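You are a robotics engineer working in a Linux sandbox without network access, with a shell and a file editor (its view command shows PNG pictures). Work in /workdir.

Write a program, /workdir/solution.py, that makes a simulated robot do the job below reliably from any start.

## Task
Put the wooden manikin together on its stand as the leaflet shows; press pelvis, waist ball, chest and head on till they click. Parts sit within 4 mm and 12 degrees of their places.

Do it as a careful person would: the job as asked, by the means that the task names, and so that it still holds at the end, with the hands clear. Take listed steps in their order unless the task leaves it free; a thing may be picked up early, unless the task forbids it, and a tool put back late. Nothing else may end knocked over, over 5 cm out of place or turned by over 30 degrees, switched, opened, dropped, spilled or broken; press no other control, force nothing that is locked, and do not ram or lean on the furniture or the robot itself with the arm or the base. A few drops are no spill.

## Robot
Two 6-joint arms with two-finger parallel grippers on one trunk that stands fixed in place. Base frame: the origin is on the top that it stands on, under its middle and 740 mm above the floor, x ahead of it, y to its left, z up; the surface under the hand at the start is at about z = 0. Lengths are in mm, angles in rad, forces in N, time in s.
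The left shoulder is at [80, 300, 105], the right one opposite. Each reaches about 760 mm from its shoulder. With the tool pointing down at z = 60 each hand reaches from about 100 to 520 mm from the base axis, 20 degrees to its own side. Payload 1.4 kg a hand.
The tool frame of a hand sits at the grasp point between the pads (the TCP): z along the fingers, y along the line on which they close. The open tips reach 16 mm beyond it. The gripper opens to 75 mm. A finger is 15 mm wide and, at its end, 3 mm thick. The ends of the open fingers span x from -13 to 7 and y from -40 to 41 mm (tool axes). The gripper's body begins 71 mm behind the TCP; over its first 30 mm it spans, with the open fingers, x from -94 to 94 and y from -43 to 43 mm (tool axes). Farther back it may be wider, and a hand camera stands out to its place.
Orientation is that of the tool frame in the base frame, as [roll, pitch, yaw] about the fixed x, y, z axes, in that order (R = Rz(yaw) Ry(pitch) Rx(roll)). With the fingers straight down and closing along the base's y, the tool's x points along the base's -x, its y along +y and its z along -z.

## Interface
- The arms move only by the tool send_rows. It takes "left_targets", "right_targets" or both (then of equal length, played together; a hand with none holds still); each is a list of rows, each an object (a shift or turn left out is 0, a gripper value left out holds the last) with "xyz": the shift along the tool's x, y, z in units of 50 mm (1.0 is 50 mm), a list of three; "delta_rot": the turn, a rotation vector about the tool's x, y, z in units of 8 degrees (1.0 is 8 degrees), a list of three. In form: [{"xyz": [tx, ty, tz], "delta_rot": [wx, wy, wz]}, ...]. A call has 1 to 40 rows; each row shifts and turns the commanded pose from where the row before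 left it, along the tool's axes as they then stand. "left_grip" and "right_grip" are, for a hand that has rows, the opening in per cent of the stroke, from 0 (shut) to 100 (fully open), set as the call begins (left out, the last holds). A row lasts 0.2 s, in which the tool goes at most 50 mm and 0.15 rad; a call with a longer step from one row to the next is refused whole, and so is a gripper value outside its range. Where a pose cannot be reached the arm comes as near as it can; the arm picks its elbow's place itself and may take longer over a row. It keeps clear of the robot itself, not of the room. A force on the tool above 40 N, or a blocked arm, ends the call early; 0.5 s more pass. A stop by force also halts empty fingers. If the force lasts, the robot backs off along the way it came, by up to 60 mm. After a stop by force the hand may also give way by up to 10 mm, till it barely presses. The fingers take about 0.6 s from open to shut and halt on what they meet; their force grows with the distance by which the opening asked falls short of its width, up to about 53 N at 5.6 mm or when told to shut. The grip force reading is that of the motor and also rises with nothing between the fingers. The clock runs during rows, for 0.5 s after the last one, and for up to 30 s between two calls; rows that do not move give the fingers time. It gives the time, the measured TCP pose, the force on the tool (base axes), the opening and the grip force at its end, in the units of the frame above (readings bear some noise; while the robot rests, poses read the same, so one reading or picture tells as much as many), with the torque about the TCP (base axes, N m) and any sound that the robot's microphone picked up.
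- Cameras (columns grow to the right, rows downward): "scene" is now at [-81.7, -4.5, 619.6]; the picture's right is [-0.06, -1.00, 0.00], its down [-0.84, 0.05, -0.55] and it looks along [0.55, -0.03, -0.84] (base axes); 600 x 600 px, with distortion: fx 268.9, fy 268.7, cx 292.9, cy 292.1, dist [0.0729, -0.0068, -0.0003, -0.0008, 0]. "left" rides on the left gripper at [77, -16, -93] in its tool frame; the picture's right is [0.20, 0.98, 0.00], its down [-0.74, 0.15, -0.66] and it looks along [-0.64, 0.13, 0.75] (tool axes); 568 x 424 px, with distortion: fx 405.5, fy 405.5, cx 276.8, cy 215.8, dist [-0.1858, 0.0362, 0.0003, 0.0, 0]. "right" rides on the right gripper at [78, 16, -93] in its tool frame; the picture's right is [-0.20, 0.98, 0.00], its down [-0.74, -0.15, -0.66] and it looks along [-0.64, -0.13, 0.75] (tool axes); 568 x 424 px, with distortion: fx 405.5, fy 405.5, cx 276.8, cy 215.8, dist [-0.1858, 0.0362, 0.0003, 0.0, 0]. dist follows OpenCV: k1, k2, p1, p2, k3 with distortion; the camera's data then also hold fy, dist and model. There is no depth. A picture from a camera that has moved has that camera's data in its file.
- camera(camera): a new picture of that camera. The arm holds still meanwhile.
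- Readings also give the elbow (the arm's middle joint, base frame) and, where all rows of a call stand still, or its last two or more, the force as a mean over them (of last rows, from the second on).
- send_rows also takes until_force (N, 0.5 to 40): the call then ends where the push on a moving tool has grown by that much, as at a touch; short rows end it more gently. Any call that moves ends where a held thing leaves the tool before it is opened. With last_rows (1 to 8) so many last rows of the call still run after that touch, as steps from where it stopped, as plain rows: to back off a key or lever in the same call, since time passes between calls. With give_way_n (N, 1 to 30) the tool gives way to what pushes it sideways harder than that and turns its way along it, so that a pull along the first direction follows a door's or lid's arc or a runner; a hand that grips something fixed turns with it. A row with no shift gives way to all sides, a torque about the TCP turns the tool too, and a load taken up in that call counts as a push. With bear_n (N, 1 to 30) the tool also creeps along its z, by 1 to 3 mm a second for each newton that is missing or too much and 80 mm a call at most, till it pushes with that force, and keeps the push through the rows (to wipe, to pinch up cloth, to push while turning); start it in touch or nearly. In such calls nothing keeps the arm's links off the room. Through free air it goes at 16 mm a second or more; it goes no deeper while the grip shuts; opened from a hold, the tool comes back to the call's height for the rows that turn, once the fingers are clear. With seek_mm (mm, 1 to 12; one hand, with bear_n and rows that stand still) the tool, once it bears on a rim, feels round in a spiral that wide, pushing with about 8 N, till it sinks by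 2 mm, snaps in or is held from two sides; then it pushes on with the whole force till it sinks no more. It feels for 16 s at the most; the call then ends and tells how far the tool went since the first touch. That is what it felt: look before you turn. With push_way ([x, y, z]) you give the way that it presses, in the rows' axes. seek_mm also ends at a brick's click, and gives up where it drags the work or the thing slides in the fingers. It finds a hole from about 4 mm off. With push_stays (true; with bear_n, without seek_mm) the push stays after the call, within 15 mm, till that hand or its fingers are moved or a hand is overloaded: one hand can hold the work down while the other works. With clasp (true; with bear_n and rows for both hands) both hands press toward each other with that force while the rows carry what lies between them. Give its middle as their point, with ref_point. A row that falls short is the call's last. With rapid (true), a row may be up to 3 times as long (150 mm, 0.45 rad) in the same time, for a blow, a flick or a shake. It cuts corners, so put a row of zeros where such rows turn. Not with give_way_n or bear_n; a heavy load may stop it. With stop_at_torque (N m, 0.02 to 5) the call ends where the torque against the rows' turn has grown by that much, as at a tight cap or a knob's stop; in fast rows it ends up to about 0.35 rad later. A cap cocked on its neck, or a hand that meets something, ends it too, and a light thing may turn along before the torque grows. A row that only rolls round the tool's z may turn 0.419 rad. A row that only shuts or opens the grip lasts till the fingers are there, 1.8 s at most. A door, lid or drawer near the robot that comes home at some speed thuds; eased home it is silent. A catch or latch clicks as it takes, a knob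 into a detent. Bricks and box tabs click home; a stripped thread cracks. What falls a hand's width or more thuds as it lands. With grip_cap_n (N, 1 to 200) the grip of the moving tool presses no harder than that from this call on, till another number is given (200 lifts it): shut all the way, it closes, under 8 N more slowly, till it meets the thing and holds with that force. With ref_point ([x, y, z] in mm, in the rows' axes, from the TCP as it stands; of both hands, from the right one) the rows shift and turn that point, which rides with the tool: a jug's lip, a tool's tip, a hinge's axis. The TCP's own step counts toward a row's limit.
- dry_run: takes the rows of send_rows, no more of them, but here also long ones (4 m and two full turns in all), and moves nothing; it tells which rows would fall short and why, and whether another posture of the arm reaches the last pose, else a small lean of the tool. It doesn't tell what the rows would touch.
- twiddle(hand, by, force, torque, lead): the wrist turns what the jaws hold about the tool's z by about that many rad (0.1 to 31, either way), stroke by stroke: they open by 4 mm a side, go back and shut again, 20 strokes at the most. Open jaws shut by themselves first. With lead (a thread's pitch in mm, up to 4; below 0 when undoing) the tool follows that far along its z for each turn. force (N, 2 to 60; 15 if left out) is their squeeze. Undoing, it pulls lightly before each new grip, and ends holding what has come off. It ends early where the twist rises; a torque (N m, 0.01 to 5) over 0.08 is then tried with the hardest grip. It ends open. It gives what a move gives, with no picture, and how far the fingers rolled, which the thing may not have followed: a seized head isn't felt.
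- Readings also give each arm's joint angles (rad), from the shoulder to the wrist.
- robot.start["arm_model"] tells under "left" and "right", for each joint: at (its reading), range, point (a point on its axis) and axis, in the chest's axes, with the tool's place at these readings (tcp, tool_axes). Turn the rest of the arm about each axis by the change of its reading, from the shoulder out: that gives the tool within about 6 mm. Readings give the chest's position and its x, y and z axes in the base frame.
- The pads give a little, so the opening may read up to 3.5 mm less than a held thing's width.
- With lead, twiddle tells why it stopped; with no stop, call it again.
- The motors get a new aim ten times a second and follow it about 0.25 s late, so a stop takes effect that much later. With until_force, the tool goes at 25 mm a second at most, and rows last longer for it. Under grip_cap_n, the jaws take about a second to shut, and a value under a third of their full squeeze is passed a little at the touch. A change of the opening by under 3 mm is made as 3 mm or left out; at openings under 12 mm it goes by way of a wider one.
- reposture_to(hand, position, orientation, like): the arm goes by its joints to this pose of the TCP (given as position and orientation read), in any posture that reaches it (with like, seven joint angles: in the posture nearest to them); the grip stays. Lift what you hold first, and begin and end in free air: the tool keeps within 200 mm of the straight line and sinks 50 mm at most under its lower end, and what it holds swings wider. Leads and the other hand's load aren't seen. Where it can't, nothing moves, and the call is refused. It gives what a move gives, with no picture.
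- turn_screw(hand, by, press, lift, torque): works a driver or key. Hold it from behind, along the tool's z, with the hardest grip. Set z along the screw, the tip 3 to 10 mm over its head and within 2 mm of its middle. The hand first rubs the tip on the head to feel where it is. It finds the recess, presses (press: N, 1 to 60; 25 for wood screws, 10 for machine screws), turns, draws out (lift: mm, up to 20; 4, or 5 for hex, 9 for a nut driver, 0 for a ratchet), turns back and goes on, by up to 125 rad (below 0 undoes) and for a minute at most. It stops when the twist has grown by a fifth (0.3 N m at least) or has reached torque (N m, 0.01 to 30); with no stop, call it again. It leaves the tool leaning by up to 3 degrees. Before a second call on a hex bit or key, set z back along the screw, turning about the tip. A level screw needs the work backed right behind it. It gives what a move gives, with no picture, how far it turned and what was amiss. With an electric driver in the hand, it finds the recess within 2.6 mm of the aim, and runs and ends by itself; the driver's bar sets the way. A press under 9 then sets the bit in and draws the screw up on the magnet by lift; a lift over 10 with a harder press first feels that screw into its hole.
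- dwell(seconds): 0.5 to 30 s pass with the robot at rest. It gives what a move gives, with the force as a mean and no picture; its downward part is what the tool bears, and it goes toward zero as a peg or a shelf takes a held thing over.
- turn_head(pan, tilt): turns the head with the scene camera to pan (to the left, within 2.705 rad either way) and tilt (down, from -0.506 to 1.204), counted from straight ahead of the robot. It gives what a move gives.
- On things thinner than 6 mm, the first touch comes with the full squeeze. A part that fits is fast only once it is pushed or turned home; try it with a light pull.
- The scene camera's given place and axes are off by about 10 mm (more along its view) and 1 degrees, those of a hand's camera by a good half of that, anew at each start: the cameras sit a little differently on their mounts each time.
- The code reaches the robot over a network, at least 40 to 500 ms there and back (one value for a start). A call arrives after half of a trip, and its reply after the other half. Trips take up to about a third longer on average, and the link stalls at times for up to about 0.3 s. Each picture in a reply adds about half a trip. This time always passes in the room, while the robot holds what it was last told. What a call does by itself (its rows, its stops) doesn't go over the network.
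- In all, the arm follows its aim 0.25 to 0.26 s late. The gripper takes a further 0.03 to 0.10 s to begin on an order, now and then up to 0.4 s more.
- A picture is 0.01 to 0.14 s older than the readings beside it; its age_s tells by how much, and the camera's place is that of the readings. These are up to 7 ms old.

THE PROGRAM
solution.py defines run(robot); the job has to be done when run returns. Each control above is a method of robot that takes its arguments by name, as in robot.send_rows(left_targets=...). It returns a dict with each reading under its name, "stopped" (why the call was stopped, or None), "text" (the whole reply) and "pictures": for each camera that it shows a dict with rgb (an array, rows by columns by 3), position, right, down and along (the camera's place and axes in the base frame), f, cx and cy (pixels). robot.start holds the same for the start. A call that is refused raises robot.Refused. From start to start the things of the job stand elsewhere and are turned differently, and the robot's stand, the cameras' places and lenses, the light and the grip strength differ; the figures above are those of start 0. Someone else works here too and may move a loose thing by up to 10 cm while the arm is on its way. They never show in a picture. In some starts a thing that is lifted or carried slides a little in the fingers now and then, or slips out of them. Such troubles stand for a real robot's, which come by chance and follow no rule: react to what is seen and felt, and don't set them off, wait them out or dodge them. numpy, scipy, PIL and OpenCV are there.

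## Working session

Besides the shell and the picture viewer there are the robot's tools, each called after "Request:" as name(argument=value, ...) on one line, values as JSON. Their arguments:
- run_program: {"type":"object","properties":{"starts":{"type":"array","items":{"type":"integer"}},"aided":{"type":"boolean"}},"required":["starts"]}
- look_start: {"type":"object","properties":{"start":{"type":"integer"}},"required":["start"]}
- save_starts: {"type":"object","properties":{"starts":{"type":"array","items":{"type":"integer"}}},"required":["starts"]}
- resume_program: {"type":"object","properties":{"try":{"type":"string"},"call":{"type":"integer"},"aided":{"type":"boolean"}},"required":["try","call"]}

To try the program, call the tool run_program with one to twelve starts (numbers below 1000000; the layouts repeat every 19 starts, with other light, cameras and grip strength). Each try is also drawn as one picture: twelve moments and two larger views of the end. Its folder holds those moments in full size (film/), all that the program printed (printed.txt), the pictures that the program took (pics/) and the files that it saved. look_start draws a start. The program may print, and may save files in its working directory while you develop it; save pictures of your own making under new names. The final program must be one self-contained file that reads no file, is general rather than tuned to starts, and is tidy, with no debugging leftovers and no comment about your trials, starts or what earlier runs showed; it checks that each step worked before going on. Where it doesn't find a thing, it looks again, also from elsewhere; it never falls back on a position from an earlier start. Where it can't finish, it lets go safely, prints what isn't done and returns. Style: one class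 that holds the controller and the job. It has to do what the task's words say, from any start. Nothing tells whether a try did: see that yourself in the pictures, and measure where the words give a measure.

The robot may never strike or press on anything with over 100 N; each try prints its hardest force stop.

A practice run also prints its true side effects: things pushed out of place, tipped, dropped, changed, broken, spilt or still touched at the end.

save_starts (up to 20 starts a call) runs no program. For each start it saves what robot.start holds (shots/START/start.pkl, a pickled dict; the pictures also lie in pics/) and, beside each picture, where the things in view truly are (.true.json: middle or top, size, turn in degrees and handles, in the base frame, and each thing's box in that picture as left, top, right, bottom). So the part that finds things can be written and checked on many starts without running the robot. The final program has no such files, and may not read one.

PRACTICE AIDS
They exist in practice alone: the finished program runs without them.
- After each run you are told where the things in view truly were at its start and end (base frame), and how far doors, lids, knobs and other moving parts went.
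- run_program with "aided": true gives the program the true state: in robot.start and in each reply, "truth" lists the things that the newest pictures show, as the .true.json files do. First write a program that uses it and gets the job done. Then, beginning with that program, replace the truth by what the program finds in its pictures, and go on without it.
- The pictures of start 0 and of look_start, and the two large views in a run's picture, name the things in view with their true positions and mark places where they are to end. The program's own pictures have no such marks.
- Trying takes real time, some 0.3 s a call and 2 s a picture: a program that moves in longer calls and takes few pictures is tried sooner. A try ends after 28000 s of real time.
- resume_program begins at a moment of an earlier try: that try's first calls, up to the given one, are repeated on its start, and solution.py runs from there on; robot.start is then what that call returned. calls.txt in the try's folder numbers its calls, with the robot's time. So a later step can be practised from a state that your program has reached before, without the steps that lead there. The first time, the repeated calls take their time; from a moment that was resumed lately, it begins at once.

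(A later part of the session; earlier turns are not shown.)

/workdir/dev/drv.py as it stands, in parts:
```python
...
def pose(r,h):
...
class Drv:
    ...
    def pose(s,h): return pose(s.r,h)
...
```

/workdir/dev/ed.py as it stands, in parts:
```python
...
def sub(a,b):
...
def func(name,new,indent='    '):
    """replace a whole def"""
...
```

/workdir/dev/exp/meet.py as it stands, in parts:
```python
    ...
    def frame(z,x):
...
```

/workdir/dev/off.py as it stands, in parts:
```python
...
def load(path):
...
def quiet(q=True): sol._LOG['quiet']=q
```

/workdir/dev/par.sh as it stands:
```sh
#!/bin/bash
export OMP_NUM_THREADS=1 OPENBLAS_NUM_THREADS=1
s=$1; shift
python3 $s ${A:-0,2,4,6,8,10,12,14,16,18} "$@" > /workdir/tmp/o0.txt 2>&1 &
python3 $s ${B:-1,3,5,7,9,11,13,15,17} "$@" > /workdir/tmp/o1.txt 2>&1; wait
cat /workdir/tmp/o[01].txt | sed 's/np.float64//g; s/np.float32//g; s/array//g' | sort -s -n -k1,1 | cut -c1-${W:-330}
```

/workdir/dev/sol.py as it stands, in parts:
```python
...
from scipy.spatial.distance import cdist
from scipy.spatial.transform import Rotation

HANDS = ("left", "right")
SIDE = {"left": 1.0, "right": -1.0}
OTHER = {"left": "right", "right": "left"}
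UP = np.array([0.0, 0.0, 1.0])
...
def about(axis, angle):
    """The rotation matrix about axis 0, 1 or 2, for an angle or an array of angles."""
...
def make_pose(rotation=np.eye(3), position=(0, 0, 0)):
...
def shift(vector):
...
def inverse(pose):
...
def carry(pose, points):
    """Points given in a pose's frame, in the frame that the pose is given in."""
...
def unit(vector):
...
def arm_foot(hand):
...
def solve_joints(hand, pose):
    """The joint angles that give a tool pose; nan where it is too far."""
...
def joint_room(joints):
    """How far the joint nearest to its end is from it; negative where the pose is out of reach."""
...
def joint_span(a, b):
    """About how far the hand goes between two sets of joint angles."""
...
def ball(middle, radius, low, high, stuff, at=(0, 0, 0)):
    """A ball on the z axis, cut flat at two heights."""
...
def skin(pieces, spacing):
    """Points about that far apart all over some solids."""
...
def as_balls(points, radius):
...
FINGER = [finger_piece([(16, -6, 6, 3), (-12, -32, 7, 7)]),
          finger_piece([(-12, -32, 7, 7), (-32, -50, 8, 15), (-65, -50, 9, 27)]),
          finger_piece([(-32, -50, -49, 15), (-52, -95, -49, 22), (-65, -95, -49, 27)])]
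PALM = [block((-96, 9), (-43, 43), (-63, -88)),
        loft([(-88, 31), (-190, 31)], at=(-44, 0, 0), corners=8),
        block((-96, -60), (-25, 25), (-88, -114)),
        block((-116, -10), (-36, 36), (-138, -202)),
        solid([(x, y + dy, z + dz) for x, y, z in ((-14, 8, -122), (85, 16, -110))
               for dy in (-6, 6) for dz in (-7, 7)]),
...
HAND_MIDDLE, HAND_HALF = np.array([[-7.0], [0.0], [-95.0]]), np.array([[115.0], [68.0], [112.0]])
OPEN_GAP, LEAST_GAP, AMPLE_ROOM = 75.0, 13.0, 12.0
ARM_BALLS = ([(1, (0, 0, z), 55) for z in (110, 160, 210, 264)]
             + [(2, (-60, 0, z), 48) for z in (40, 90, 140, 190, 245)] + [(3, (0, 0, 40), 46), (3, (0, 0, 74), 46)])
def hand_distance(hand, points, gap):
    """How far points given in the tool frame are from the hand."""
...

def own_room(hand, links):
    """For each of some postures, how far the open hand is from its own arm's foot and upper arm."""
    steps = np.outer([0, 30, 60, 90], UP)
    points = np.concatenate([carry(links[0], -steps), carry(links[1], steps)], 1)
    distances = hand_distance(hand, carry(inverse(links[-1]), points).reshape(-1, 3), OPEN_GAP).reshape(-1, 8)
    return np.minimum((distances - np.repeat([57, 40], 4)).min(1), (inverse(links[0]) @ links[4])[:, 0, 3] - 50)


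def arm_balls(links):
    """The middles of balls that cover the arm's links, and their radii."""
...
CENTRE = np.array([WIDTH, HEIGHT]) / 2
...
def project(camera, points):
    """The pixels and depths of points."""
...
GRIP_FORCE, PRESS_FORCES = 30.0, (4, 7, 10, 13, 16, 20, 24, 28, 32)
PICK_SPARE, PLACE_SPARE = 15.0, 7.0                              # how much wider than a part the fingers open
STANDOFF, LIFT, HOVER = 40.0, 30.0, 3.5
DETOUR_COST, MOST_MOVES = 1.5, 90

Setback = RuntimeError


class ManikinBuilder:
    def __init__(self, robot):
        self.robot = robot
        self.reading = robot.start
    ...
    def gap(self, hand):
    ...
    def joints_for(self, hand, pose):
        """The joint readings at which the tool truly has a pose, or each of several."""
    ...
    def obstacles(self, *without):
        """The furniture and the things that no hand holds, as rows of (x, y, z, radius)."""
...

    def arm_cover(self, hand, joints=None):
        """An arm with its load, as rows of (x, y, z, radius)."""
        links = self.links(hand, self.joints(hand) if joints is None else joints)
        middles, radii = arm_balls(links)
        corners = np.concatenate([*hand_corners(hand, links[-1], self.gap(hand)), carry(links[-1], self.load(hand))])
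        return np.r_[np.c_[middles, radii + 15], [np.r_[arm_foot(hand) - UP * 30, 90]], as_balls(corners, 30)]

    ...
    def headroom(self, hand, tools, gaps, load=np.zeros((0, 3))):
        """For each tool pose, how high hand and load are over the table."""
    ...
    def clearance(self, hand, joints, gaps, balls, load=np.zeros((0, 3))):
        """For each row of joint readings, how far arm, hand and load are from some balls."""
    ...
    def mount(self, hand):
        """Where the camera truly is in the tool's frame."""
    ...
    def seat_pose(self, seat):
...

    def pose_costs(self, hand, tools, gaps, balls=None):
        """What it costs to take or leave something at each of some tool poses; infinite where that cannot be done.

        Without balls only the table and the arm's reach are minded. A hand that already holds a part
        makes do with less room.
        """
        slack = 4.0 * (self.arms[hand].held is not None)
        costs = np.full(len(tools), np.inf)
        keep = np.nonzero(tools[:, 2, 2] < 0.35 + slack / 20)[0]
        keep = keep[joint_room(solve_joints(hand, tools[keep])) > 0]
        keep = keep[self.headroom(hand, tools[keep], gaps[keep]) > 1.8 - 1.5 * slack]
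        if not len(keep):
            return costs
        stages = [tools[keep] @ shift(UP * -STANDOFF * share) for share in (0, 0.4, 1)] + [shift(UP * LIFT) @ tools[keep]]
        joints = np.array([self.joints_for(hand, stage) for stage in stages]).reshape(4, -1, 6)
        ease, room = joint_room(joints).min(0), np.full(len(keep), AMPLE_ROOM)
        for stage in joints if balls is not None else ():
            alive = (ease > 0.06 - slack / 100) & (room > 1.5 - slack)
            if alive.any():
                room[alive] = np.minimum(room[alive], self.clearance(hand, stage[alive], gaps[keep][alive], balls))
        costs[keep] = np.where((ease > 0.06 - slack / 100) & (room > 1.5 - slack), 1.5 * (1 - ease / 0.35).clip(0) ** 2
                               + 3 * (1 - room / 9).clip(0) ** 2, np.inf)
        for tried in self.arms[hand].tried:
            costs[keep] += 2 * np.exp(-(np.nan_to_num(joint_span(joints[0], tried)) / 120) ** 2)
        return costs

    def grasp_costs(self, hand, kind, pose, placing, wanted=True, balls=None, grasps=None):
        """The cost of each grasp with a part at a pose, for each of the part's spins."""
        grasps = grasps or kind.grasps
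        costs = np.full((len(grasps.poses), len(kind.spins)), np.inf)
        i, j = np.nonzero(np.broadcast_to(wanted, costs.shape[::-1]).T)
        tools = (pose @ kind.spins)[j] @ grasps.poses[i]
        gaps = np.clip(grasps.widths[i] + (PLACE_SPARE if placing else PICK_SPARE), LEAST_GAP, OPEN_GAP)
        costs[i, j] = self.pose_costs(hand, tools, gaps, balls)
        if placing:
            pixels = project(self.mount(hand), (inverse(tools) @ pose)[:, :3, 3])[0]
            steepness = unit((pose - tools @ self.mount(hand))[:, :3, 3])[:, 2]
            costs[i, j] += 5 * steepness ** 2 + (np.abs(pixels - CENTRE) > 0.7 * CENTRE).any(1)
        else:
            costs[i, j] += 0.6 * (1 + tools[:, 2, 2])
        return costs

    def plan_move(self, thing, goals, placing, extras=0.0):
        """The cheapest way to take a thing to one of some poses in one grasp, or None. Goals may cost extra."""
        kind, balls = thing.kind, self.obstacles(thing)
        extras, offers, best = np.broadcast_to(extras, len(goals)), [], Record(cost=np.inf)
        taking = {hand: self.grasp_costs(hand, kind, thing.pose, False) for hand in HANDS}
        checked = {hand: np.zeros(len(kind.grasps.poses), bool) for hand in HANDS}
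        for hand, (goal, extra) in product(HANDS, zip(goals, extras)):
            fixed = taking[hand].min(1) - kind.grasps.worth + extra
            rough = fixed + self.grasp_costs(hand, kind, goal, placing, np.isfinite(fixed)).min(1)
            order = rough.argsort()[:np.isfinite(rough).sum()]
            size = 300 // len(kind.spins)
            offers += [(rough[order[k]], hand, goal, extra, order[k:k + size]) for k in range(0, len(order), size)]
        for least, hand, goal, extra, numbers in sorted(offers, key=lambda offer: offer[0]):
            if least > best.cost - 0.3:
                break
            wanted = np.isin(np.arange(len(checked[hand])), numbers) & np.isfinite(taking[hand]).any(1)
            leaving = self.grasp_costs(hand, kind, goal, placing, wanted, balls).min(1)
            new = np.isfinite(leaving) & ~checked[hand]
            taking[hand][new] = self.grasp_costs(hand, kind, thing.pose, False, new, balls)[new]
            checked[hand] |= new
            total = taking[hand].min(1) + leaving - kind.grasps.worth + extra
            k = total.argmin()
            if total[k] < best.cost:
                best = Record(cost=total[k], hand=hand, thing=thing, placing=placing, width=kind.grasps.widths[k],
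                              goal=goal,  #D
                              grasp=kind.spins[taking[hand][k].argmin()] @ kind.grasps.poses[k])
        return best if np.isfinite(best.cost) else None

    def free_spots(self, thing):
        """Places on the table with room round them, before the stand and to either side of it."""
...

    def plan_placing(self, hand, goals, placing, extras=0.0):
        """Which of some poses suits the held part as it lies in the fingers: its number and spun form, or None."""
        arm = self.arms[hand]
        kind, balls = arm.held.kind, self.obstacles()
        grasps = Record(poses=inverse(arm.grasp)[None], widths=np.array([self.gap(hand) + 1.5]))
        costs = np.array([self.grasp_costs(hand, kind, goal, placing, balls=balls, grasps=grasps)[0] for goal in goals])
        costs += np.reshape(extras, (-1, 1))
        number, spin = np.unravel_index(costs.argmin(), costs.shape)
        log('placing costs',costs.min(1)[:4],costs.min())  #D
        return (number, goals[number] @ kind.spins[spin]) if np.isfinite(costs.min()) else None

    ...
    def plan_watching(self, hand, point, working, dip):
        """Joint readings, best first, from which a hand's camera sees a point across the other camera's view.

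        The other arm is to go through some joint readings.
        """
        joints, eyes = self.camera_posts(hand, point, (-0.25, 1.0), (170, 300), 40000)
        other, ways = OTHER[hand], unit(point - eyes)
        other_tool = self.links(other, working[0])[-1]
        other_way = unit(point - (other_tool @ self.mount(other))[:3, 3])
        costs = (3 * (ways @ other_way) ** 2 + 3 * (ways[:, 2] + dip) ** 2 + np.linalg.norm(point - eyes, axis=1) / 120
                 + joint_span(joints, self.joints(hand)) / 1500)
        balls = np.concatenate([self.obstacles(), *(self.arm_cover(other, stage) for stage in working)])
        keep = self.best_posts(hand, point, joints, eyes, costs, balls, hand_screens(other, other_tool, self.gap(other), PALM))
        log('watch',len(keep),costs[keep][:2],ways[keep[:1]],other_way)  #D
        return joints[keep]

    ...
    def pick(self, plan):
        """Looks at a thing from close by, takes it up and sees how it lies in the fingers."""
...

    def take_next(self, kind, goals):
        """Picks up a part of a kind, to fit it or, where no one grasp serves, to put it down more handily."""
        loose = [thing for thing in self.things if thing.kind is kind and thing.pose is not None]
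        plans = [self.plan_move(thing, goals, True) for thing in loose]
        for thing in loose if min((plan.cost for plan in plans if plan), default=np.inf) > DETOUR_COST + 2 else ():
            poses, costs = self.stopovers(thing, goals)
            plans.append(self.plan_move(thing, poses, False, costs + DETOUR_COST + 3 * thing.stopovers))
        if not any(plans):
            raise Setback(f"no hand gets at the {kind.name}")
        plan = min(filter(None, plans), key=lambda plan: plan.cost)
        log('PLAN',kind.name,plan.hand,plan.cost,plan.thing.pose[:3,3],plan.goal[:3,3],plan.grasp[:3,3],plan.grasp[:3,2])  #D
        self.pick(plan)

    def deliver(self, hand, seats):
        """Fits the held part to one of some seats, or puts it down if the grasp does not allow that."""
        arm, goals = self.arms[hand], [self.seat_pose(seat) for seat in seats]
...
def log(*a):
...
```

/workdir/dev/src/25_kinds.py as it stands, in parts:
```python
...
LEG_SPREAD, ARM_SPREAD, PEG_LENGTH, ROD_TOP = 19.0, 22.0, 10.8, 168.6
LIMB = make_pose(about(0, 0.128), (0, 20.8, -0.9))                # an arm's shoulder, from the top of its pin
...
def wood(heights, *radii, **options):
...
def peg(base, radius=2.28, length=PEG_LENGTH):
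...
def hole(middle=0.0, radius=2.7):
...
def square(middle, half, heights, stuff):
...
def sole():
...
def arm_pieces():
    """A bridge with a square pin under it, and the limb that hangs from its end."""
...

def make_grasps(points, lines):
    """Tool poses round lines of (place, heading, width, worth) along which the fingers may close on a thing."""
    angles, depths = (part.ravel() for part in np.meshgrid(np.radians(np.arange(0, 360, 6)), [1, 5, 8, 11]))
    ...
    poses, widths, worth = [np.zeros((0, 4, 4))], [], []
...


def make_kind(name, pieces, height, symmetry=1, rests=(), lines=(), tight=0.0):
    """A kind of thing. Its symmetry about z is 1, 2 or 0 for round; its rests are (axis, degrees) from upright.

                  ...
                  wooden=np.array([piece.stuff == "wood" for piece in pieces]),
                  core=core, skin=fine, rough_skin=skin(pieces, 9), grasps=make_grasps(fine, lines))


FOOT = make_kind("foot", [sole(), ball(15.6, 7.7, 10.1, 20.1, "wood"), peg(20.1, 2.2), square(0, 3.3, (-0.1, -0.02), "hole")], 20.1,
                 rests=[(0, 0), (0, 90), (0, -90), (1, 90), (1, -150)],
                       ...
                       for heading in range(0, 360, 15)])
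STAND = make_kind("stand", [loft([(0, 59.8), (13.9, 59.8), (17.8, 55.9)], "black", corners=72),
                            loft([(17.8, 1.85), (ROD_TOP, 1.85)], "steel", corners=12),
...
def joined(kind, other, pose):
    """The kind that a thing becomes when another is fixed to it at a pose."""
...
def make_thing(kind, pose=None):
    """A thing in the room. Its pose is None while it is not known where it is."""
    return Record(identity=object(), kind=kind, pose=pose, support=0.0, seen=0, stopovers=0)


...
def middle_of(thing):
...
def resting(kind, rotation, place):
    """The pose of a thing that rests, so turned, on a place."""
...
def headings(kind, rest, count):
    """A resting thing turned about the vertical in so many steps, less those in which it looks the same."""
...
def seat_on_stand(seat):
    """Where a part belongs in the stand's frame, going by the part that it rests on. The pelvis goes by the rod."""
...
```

View /workdir/tmp/a.png

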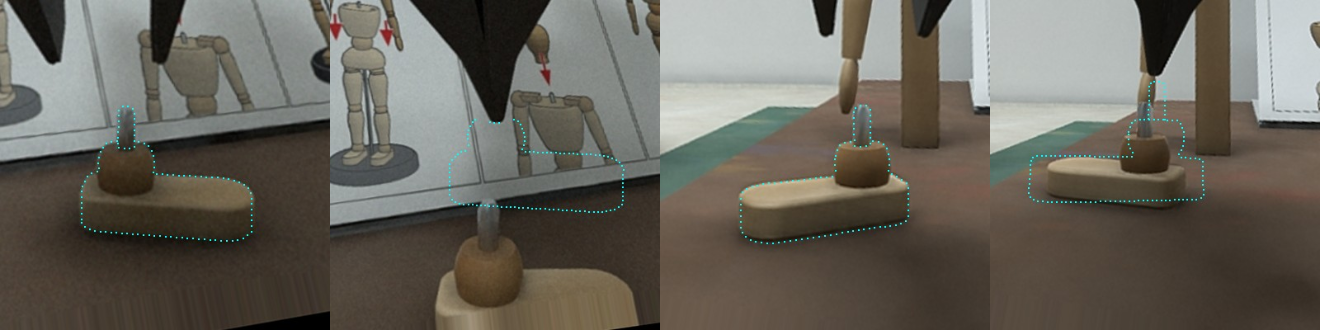

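```bash
cd /workdir/dev; export OMP_NUM_THREADS=1 OPENBLAS_NUM_THREADS=1; python3 - <<'E'
from ed import *
import re
func('make_grasps','''
def across(place, width, worth=0.0, headings=(0,), slopes=(0,), frame=np.eye(4)):
    """Lines through a place along which the fingers may close on a part; headings and slopes are in degrees."""
    return [Record(frame=frame @ make_pose(about(2, np.radians(heading)) @ about(0, np.radians(slope)), place),
                   width=width, worth=worth) for heading, slope in product(headings, slopes)]


def make_grasps(points, lines):
    """The tool poses round some lines in which the closing fingers meet the part nowhere else."""
    angles, depths = (part.ravel() for part in np.meshgrid(np.radians(np.arange(0, 360, 6)), [1, 5, 8, 11]))
    tools = make_pose(about(1, angles)) @ shift(np.outer(-depths, UP))
    holds = np.interp(depths, [1, 5, 8, 11], [0, -0.1, -0.5, -1.2])
    poses, widths, worth, fit = [np.zeros((0, 4, 4))], [], [], []
    for line in lines:
        local = carry(inverse(line.frame), points)
        beyond = np.abs(local[:, 1]) - line.width / 2
        local[(beyond > 0.3) & (beyond < 10), 1] = line.width / 2 + 2
        local = local[(beyond > 0.3) | (np.linalg.norm(local, axis=1) > 50)]
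        clear = np.array([hand_distance("left", carry(inverse(tool), local), line.width + 1.4).min(initial=1) > 0.4
                          for tool in tools])
        poses.append(line.frame @ tools[clear])
        widths += [line.width] * clear.sum()
        worth += list(line.worth + holds[clear])
        fit += [line.worth > MAKESHIFT] * clear.sum()
    return Record(poses=np.concatenate(poses), widths=np.array(widths), worth=np.array(worth), fit=np.array(fit))
''','')
s=open('src/25_kinds.py').read()
a=s.index('FOOT = make_kind'); z=s.index('STAND = make_kind')
s=s[:a]+'''MAKESHIFT = -1.5                    # the worth of a grasp that will do to shift a part but not to fit it
BOTH_WAYS, ALL_ROUND, ENDWISE = (0, 180), range(0, 360, 15), (90, -90)
FOOT = make_kind(
    "foot", [sole(), ball(15.6, 7.7, 10.1, 20.1, "wood"), peg(20.1, 2.2), square(0, 3.3, (-0.1, -0.02), "hole")], 20.1,
    rests=[(0, 0), (0, 90), (0, -90), (1, 90), (1, -150)],
    lines=[*(across((x, 0, z), 18.6, 2.2 - 0.2 * z, BOTH_WAYS) for x, z in product((-21, -8, 5), (6, 9, 12))),
           *(across((-10.8, 0, z), 45.2, 1.4 - 0.2 * z, (90, -90)) for z in (6, 9, 12)),
           across((0, 0, 26), 4.4, 0.2, ALL_ROUND), across((0, 0, 29), 4.4, 0.0, ALL_ROUND),
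           across((-23, 0, 5), 10.1, MAKESHIFT, slopes=ENDWISE), across((0, 0, 16), 15.4, MAKESHIFT, ALL_ROUND[::2])])
SHIN = make_kind(
    "shin", [wood(np.linspace(0, 47.5, 7), [6.4, 7.3, 8.45, 9.45, 10.35, 10.2, 8.7]),
             ball(52.6, 8.7, 47.5, 58.1, "wood"), peg(58.1), hole()], 58.1, 0,
    rests=[(1, 0), (1, 84)],
    lines=[across((0, 0, 35), 20.8), across((0, 0, 53), 17.4, -1.2), across((0, 0, 14), 18, MAKESHIFT)])
THIGH = make_kind(
    "thigh", [wood(np.linspace(0, 52, 7), [7.75, 9.5, 10.7, 11.9, 13.05, 13.0, 11.0]),
              ball(55.3, 10.4, 52, 62.1, "wood"), peg(62.1), hole()], 62.1, 0,
    rests=[(1, 0), (1, 82)],
    lines=[across((0, 0, 39), 26.2), across((0, 0, 16), 22.6, MAKESHIFT), across((0, 0, 70), 4.6, MAKESHIFT)])
PELVIS = make_kind(
    "pelvis", [wood([0, 3.1, 8.4, 15, 21.8, 27.4, 31.1], [14.3, 17.7, 19.1, 18.9, 17.6, 14.7, 11.7],
                    [25.7, 28.7, 30.7, 30.7, 28.5, 24, 19.4], power=2.75, corners=48),
               peg(31.1, length=9.9), hole(0, 2.2), hole(LEG_SPREAD, 3), hole(-LEG_SPREAD, 3)], 31.1, 2, tight=2.5,
    rests=[(1, 0), (1, 25), (1, 90), (1, 140)],
    lines=[across((0, 0, 11), 38.2, 0, [90]), across((0, 0, 15), 38.2, -0.4, [90]),
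           across((0, 0, 11), 61.4, -0.5), across((0, 0, 15), 61.4, -0.9),
           across((0, 12, 15.5), 31.1, MAKESHIFT, slopes=ENDWISE), across((0, 0, 38.5), 4.6, MAKESHIFT, ALL_ROUND[:12:2])])
WAIST = make_kind(
    "waist ball", [ball(11.4, 15, 0, 22.2, "wood"), peg(22.2), hole()], 22.2, 0, tight=2.5,
    rests=[(1, 0), (1, 70), (1, 125)],
    lines=[across((0, 0, 11.4), 30), across((0, 0, 14.5), 30, -0.4),
           across((0, 0, 11.4), 30, MAKESHIFT, slopes=(25, -25)), across((0, 0, 30), 4.6, MAKESHIFT)])
CHEST = make_kind(
    "chest", [wood([0, 8.8, 17.6, 27, 36.3, 44.6, 51.9], [12, 15, 16.7, 18.5, 19.2, 19.4, 17.8],
                   [19.1, 23.5, 26.2, 29.1, 30.3, 31.3, 28.9], power=2.75, corners=48),
              peg(51.9), hole(), *(square(y, 3.1, (51.9, 52), "hole") for y in (ARM_SPREAD, -ARM_SPREAD))], 51.9, 2, tight=2.5,
    rests=[(1, 0), (1, 85), (1, 145), (0, 75)],
    lines=[across((0, 0, 39), 38.8, 0, [90]), across((0, 0, 42), 62.6, -0.3),
           across((0, 13, 26), 51.9, MAKESHIFT, slopes=ENDWISE), across((9.5, 0, 26), 51.9, MAKESHIFT, slopes=ENDWISE),
           across((0, 0, 59.5), 4.6, MAKESHIFT - 1, ALL_ROUND[:12:2])])
HEAD = make_kind(
    "head", [wood([9.9, 15.6, 21.3, 27.8, 34.3, 40.4, 45, 48], [8.1, 11.6, 13.8, 15.4, 15.8, 14.6, 11.4, 6.4]),
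             wood([0, 10.9], [7.6, 7.6], corners=24), hole()], 48, 0, tight=8.4,
    rests=[(1, 0), (1, 77), (1, 100)],
    lines=[across((0, 0, 32.5), 31.6), across((0, 0, 32.5), 32.4, MAKESHIFT, slopes=(18, -18)),
           across((0, 0, 3), 15.2, MAKESHIFT), across((0, 0, 24), 48, MAKESHIFT, slopes=ENDWISE)])
ARM = make_kind(
    "arm", arm_pieces(), 9, rests=[(1, 90), (1, -90)],
    lines=[across((0, 6, 3.5), 12.4, 0.2, (90, -90)), across((0, 0, 0), 18.6, -0.2, ALL_ROUND, frame=LIMB),
           across((0, 0, 0), 18.6, -0.6, ALL_ROUND, (25, -25), LIMB), across((0, 0, -21), 16.6, -0.5, ALL_ROUND, frame=LIMB),
           across((0, 0, -38), 15.6, -1.0, ALL_ROUND[::2], frame=LIMB), across((0, 0, -71), 13.6, MAKESHIFT, ALL_ROUND[::2], frame=LIMB)])
'''+s[z:]
s=s.replace('grasps=make_grasps(fine, lines))','grasps=make_grasps(skin(pieces, 2.5) if lines else fine, sum(lines, [])))')
open('src/25_kinds.py','w').write(s)
sub('''PICK_SPARE, PLACE_SPARE = 15.0, 7.0                              # how much wider than a part the fingers open
STANDOFF, LIFT, HOVER = 40.0, 30.0, 3.5
DETOUR_COST, MOST_MOVES = 1.5, 90
''','''STANDOFF, LIFT, HOVER = 40.0, 30.0, 3.5
# Ways to go about a grasp: how much wider than the part the fingers open, how much of the room round the hand is
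# given up, and how far the hand then rises and draws back.
PICKING, SQUEEZING, MEETING, LEAVING, FITTING = (
    Record(spare=spare, slack=slack, rise=rise, back=back)
    for spare, slack, rise, back in ((15, 0, LIFT, 0), (8, 4.5, 9, STANDOFF), (11, 0, 0, 0), (10, 0, LIFT, 0), (7, 0, LIFT, 0)))
MEETING_LOW, MEETING_HIGH, MEETING_STANDOFF = (170, -170, 150), (330, 130, 300), 60.0
STOPOVER_COST, HANDOVER_COST, MOST_MOVES = 1.5, 3.0, 120
''')
sub('OPEN_GAP, LEAST_GAP, AMPLE_ROOM = 75.0, 13.0, 12.0','OPEN_GAP, LEAST_GAP, AMPLE_ROOM = 75.0, 13.0, 12.0\nFINGER_SKIN, PALM_SKIN = np.r_[skin(FINGER[:1], 4), skin(FINGER[1:], 10)], skin(PALM, 16)')
sub('''def own_room(''','''def hand_skin(hand, gap):
    """Points all over a hand, in its tool frame."""
    finger = FINGER_SKIN + (0, gap / 2, 0)
    return np.r_[finger, finger * (1, -1, 1), PALM_SKIN * (1, -SIDE[hand], 1)]


def opening(width, manner):
    """How wide the fingers open round a part. Round a peg they stay over the face that it stands on."""
    return np.minimum(width + np.where(width < 6, 7, manner.spare), OPEN_GAP)


def own_room(''')
func('arm_cover','''
    def arm_cover(self, hand, joints=None, margin=12.0):
        """An arm with its load, as rows of (x, y, z, radius)."""
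        links = self.links(hand, self.joints(hand) if joints is None else joints)
        middles, radii = arm_balls(links)
        return np.r_[np.c_[middles, radii + 15], [np.r_[arm_foot(hand) - UP * 30, 90]],
                     as_balls(carry(links[-1], hand_skin(hand, self.gap(hand))), margin),
                     as_balls(carry(links[-1], self.load(hand)), margin - 9)]
''')
sub('self.arm_cover(other, stage) for stage','self.arm_cover(other, stage, 25) for stage')
func('pose_costs','''
    def pose_costs(self, hand, tools, gaps, manner, balls=None):
        """What it costs to take or leave something at each of some tool poses; infinite where that cannot be done.

        Without balls only the table and the arm's reach are minded. A hand that already holds a part
        makes do with less room.
        """
        holds = self.arms[hand].held is not None
        slack, costs = max(manner.slack, 4.0 * holds), np.full(len(tools), np.inf)
        keep = np.nonzero(tools[:, 2, 2] < 0.35 + slack / 20)[0]
        keep = keep[joint_room(solve_joints(hand, tools[keep])) > 0]
        keep = keep[self.headroom(hand, tools[keep], gaps[keep]) > 1.8 - slack / 2 - 4 * holds]
        if not len(keep):
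            return costs
        stages = [tools[keep] @ shift(UP * -STANDOFF * share) for share in (0, 0.4, 1)]
        stages.append(shift(UP * manner.rise) @ tools[keep] @ shift(UP * -manner.back))
        joints = np.array([self.joints_for(hand, stage) for stage in stages]).reshape(4, -1, 6)
        ease, room = joint_room(joints).min(0), np.full(len(keep), AMPLE_ROOM)
        for stage, stricter in zip(joints, (0, 0, slack * 0.8, 0)) if balls is not None else ():
            alive = (ease > 0.06 - slack / 100) & (room > 1.5 - slack)
            if alive.any():
                room[alive] = np.minimum(room[alive], self.clearance(hand, stage[alive], gaps[keep][alive], balls) - stricter)
        costs[keep] = np.where((ease > 0.06 - slack / 100) & (room > 1.5 - slack), 1.5 * (1 - ease / 0.35).clip(0) ** 2
                               + 3 * (1 - room / 9).clip(0) ** 2, np.inf)
        for tried in self.arms[hand].tried:
            costs[keep] += 2 * np.exp(-(np.nan_to_num(joint_span(joints[0], tried)) / 120) ** 2)
        return costs
''')
func('grasp_costs','''
    def grasp_costs(self, hand, kind, pose, manner, wanted=True, balls=None, grasps=None):
        """The cost of each grasp with a part at a pose, for each of the part's spins."""
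        grasps = grasps or kind.grasps
        costs = np.full((len(grasps.poses), len(kind.spins)), np.inf)
        i, j = np.nonzero(np.broadcast_to(wanted & (grasps.fit | (manner is not FITTING)), costs.shape[::-1]).T)
        tools = (pose @ kind.spins)[j] @ grasps.poses[i]
        costs[i, j] = self.pose_costs(hand, tools, opening(grasps.widths[i], manner), manner, balls)
        if manner is FITTING:
            pixels = project(self.mount(hand), (inverse(tools) @ pose)[:, :3, 3])[0]
            steepness = unit((pose - tools @ self.mount(hand))[:, :3, 3])[:, 2]
            costs[i, j] += 5 * steepness ** 2 + (np.abs(pixels - CENTRE) > 0.7 * CENTRE).any(1)
        else:
            costs[i, j] += 0.6 * (1 + tools[:, 2, 2])
        return costs
''')
func('plan_move','''
    def taking_costs(self, thing, manner):
        """For each hand, what it costs to take a thing with each grasp and spin."""
        balls = self.obstacles(thing)
        return {hand: self.grasp_costs(hand, thing.kind, thing.pose, manner, balls=balls) - thing.kind.grasps.worth[:, None]
                for hand in HANDS}

    def fitting_costs(self, thing, goals):
        """For each hand, what it costs to fit a part at the best of some goals with each grasp."""
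        balls = self.obstacles(thing)
        return {hand: np.min([self.grasp_costs(hand, thing.kind, goal, FITTING, balls=balls).min(1) for goal in goals], 0)
                for hand in HANDS}

    def plan_direct(self, thing, taking, onward, purpose):
        """The cheapest grasp for a thing, given what each costs to take and to go on with."""
        kind, totals = thing.kind, np.array([taking[hand] + onward[hand][:, None] for hand in HANDS])
        side, number, spin = np.unravel_index(totals.argmin(), totals.shape)
        return Record(cost=totals.min(), hand=HANDS[side], thing=thing, purpose=purpose, width=kind.grasps.widths[number],
                      grasp=kind.spins[spin] @ kind.grasps.poses[number])

    def plan_stopover(self, thing, taking, fitting):
        """The cheapest grasp with which to put a thing down more handily."""
        balls, (poses, costs) = self.obstacles(thing), self.stopovers(thing, fitting)
        onward = {hand: np.full(len(taking[hand]), np.inf) for hand in HANDS}
        costs, best = costs + STOPOVER_COST + 2 * thing.stopovers, np.inf
        for k, hand in product(costs.argsort(), HANDS):
            wanted = taking[hand].min(1) + costs[k] < best - 0.5
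            if wanted.any():
                wanted[(taking[hand].min(1) + self.grasp_costs(hand, thing.kind, poses[k], LEAVING, wanted).min(1))
                       .argsort()[200 // len(thing.kind.spins):]] = False
                leaving = self.grasp_costs(hand, thing.kind, poses[k], LEAVING, wanted, balls).min(1) + costs[k]
                if (taking[hand].min(1) + leaving).min() < best: thing.goal = poses[k]  #D
                onward[hand] = np.minimum(onward[hand], leaving)
                best = min(best, (taking[hand].min(1) + leaving).min())
        return self.plan_direct(thing, taking, onward, "put down")

    def plan_handover(self, thing, giver, grasps, widths, costs, fitting):
        """How a hand that holds a part with one of some grasps can pass it to the other hand for fitting.

        Gives the giving hand's plan, with its joint readings at the meeting and the other hand's plan.
        """
        kind, taker, best = thing.kind, OTHER[giver], Record(cost=np.inf)
        onward = fitting[taker] - kind.grasps.worth
        if not np.isfinite(costs).any() or not np.isfinite(onward).any():
            return best
        i, j = (self.chance.choice(len(each), 3000, p=softmax(-each / 1.5)) for each in (costs, onward))
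        takes = self.chance.choice(kind.spins, 3000) @ kind.grasps.poses[j]
        relative, totals = inverse(grasps[i]) @ takes, costs[i] + onward[j] + HANDOVER_COST
        pairs = np.nonzero(relative[:, 2, 2] < 0.1)[0][:500]
        rooms = np.array([hands_room(giver, relative[k], widths[i[k]], kind.grasps.widths[j[k]]) for k in pairs])
        totals[pairs] += 3 * (1 - rooms / 10).clip(0) ** 2
        pairs = pairs[rooms > 2]
        tools = make_pose(Rotation.random(12000, self.chance).as_matrix(), self.chance.uniform(MEETING_LOW, MEETING_HIGH, (12000, 3)))
        tools = tools[joint_room(solve_joints(giver, tools)) > 0.25]
        balls = self.obstacles(thing)
        for k in pairs[totals[pairs].argsort()][:60]:
            if totals[k] > best.cost:
                break
            ease = joint_room(solve_joints(taker, tools @ relative[k]))
            for tool in tools[(-ease).argsort()[:min(8, (ease > 0.2).sum())]]:
                giving = self.joints_for(giver, tool @ shift(np.outer([0, -MEETING_STANDOFF], UP)))
                taking = self.joints_for(taker, tool @ relative[k] @ shift(np.outer([0, -MEETING_STANDOFF], UP)))
                if (joint_room(np.r_[giving, taking]).min() > 0.15
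                        and self.clearance(giver, giving, OPEN_GAP, balls, carry(inverse(grasps[i[k]]), kind.rough_skin)).min() > 10
                        and self.clearance(taker, taking, OPEN_GAP, balls).min() > 10
                        and self.clearance(taker, taking[1:], OPEN_GAP, self.arm_cover(giver, giving[0])).min() > 2):
                    best = Record(cost=totals[k], hand=giver, thing=thing, purpose="hand over", width=widths[i[k]],
                                  grasp=grasps[i[k]], joints=giving[0],
                                  then=Record(hand=taker, thing=thing, purpose="fit", manner=MEETING,
                                              width=kind.grasps.widths[j[k]], grasp=takes[k]))
                    break
        return best

    def plan_part(self, thing, goals, manner):
        """The cheapest way to begin taking a loose part to one of some goals, or else just to a free spot."""
        kind, taking = thing.kind, self.taking_costs(thing, manner)
        if not np.isfinite([*taking.values()]).any():
            return Record(cost=np.inf)
        fitting = self.fitting_costs(thing, goals) if goals else None
        plans = [self.plan_direct(thing, taking, fitting, "fit")] if goals else []
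        if not plans or plans[0].cost > STOPOVER_COST + 2:
            plans.append(self.plan_stopover(thing, taking, fitting))
        if goals and min(plan.cost for plan in plans) > HANDOVER_COST + 2:
            grasps = (kind.spins @ kind.grasps.poses[:, None]).reshape(-1, 4, 4)
            plans += [self.plan_handover(thing, hand, grasps, kind.grasps.widths.repeat(len(kind.spins)), taking[hand].ravel(), fitting)
                      for hand in HANDS]
        return Record(**vars(min(plans, key=lambda plan: plan.cost)), manner=manner)
''')
sub('''def own_room(''','''def hands_room(giver, taking, given_width, taken_width):
    """How near two hands get as one takes a part from the other. The taker's pose is in the giver's tool frame."""
    taker = OTHER[giver]
    coming = carry(taking @ shift(np.outer([0, -14, -30], UP)), hand_skin(taker, opening(taken_width, MEETING)))
    room = hand_distance(giver, coming.reshape(-1, 3), given_width).min()
    if room < 0:
        return room
    return min(room, hand_distance(giver, carry(taking, hand_skin(taker, taken_width)), given_width + 9).min() + 1)


def own_room(''')
func('stopovers','''
    def stopovers(self, thing, fitting):
        """Poses in which a part could be put down to be taken anew, and what it costs to go on from each."""
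        kind, balls = thing.kind, self.obstacles(thing)
        poses, costs = [], []
        for spot, rest in product(self.free_spots(thing), kind.rests):
            stands = rest[2, 2] > 0.99
            for rotation in headings(kind, rest, 18 if stands else 9):
                poses.append(resting(kind, rotation, spot))
                costs.append(HANDOVER_COST + 4 + self.chance.random() + 2 * (1 - rest[2, 2]))
                for hand in HANDS if stands and fitting else ():
                    onward = fitting[hand] - kind.grasps.worth
                    wanted = onward <= np.sort(onward[np.isfinite(onward)])[:150 // len(kind.spins)].max(initial=-9)
                    costs[-1] = min(costs[-1], (onward + self.grasp_costs(hand, kind, poses[-1], PICKING, wanted, balls).min(1)).min())
        return poses, np.array(costs)
''')
sub('def plan_placing(self, hand, goals, placing, extras=0.0):','def plan_placing(self, hand, goals, manner, extras=0.0):')
sub('widths=np.array([self.gap(hand) + 1.5]))','widths=np.array([self.gap(hand) + 1.5]), fit=True)')
sub('self.grasp_costs(hand, kind, goal, placing, balls=balls, grasps=grasps)','self.grasp_costs(hand, kind, goal, manner, balls=balls, grasps=grasps)')
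sub('from scipy.spatial.transform import Rotation\n','from scipy.spatial.transform import Rotation\nfrom scipy.special import softmax\n')
func('take_next','''
    def take_next(self, kind, goals):
        """Picks up a part of a kind. If no hand gets at one, a part that is in the way is taken instead."""
        loose = [thing for thing in self.things if thing.kind.rests and thing.pose is not None]
        wanted = [thing for thing in loose if thing.kind is kind]
        near = sorted((min(np.linalg.norm(middle_of(thing) - middle_of(each)) for each in wanted), number)
                      for number, thing in enumerate(loose) if thing.kind is not kind and thing.kind is not ARM)
        choices = [(wanted, goals)] + [([loose[number]], []) for distance, number in near if distance < 130]
        for (things, aims), manner in product(choices, (PICKING, SQUEEZING)):
            plan = min((self.plan_part(thing, aims, manner) for thing in things), key=lambda plan: plan.cost)
            if np.isfinite(plan.cost):
                log('PLAN',plan.thing.kind.name,plan.hand,plan.purpose,plan.manner.spare,plan.cost,plan.thing.pose[:3,3],plan.width,plan.grasp[:3,3],plan.grasp[:3,2])  #D
                return self.pick(plan)
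        raise Setback(f"no hand gets at the {kind.name}")
''')
E
python3 build.py main; python3 - <<'E'
import time; t=time.time()
from off import *
print(time.time()-t,len(FINGER_SKIN),len(PALM_SKIN))
for k in (FOOT,SHIN,THIGH,PELVIS,WAIST,CHEST,HEAD,ARM): print(k.name,{float(w):int((k.grasps.widths==w).sum()) for w in np.unique(k.grasps.widths)})
E
cat > t30.py <<'E'
"""dry planning of a whole job"""
from off import *
quiet(); cv2.setNumThreads(1)
def seat_it(b,s,t): s.pose=seat_on_stand(s); b.things.remove(t); b.figure.kind=joined(b.figure.kind,s.kind,s.pose)
def step(b):
    empty=[s for s in b.seats if s.pose is None]; seats=[s for s in empty if s.kind is empty[0].kind]; got=[]
    b.pick=got.append
    try: b.take_next(seats[0].kind,[b.seat_pose(s) for s in seats])
    finally: del b.pick
    p=got[0]
    if p.purpose=='put down': p.thing.pose=p.thing.goal; p.thing.stopovers+=1
    else:
        q=p if p.purpose=='fit' else p.then; G=Record(poses=q.grasp[None],widths=np.array([q.width]),fit=True)
        seat_it(b,min(seats,key=lambda s:b.grasp_costs(q.hand,s.kind,b.seat_pose(s),FITTING,balls=b.obstacles(p.thing),grasps=G).min()),p.thing)
    return p
def dry(b):
    out=[]
    while any(s.pose is None for s in b.seats):
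        try:
            p=step(b)
            out.append(f"{p.thing.kind.name[:2]}{p.hand[0].upper()}{p.cost:.0f}{'*'*(p.manner is SQUEEZING)}{dict(f='',p='>',h='=')[p.purpose[0]]}")
            if p.thing.stopovers>4: raise Setback
        except Setback as e:
            s=next(s for s in b.seats if s.pose is None); t=next(t for t in b.things if t.kind is s.kind)
            out.append(f'!!{s.kind.name}{(middle_of(t)-b.figure.pose[:3,3])[:2].round()}'); seat_it(b,s,t)
    return out
if __name__=='__main__':
  for n in [int(a) for a in sys.argv[1].split(',')]:
    b,_=load(f'/workdir/tmp/lay_{n}.pkl'); t0=time.time(); out=dry(b)
    print(n,len(out),round(time.time()-t0),'s',' '.join(out),flush=True)
E
A=0,2 B=7,15 ./par.sh t30.py
```

```text
10.715387105941772 298 377
foot {4.4: 1222, 10.1: 265, 15.4: 24, 18.6: 4320, 45.2: 1440}
shin {17.4: 54, 18.0: 82, 20.8: 240}
thigh {4.6: 26, 22.6: 79, 26.2: 240}
pelvis {4.6: 79, 31.1: 174, 38.2: 480, 61.4: 480}
waist ball {4.6: 22, 30.0: 960}
chest {4.6: 85, 38.8: 240, 51.9: 276, 62.6: 240}
head {15.2: 15, 31.6: 240, 32.4: 18, 48.0: 480}
arm {12.4: 117, 13.6: 2024, 15.6: 1269, 16.6: 2170, 18.6: 815}
0 14 51 s foL4> foL2 foL5> foR2 shL0 shR1 thL0 thL0 peL2 waL2 chL2 arL3 arR5 heL6=
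2 14 52 s foL6 foL8> foR6 shR0 shL1 thR1 thL3 peR2 waL3 chR5= arR3 arL4 heL12*> heL1
7 14 42 s foL2 foL8*> foR2 shR0 shL1 thL1 thL8 peL3 waR2 chR7= arL3 arR5 heR13*> heR2
15 15 61 s foL4> foR2 foL14> foR7= shR1 shL2 thR1 thR1 peL2 waR2 chR1 arL2 arR9* heR13*> heL0
```

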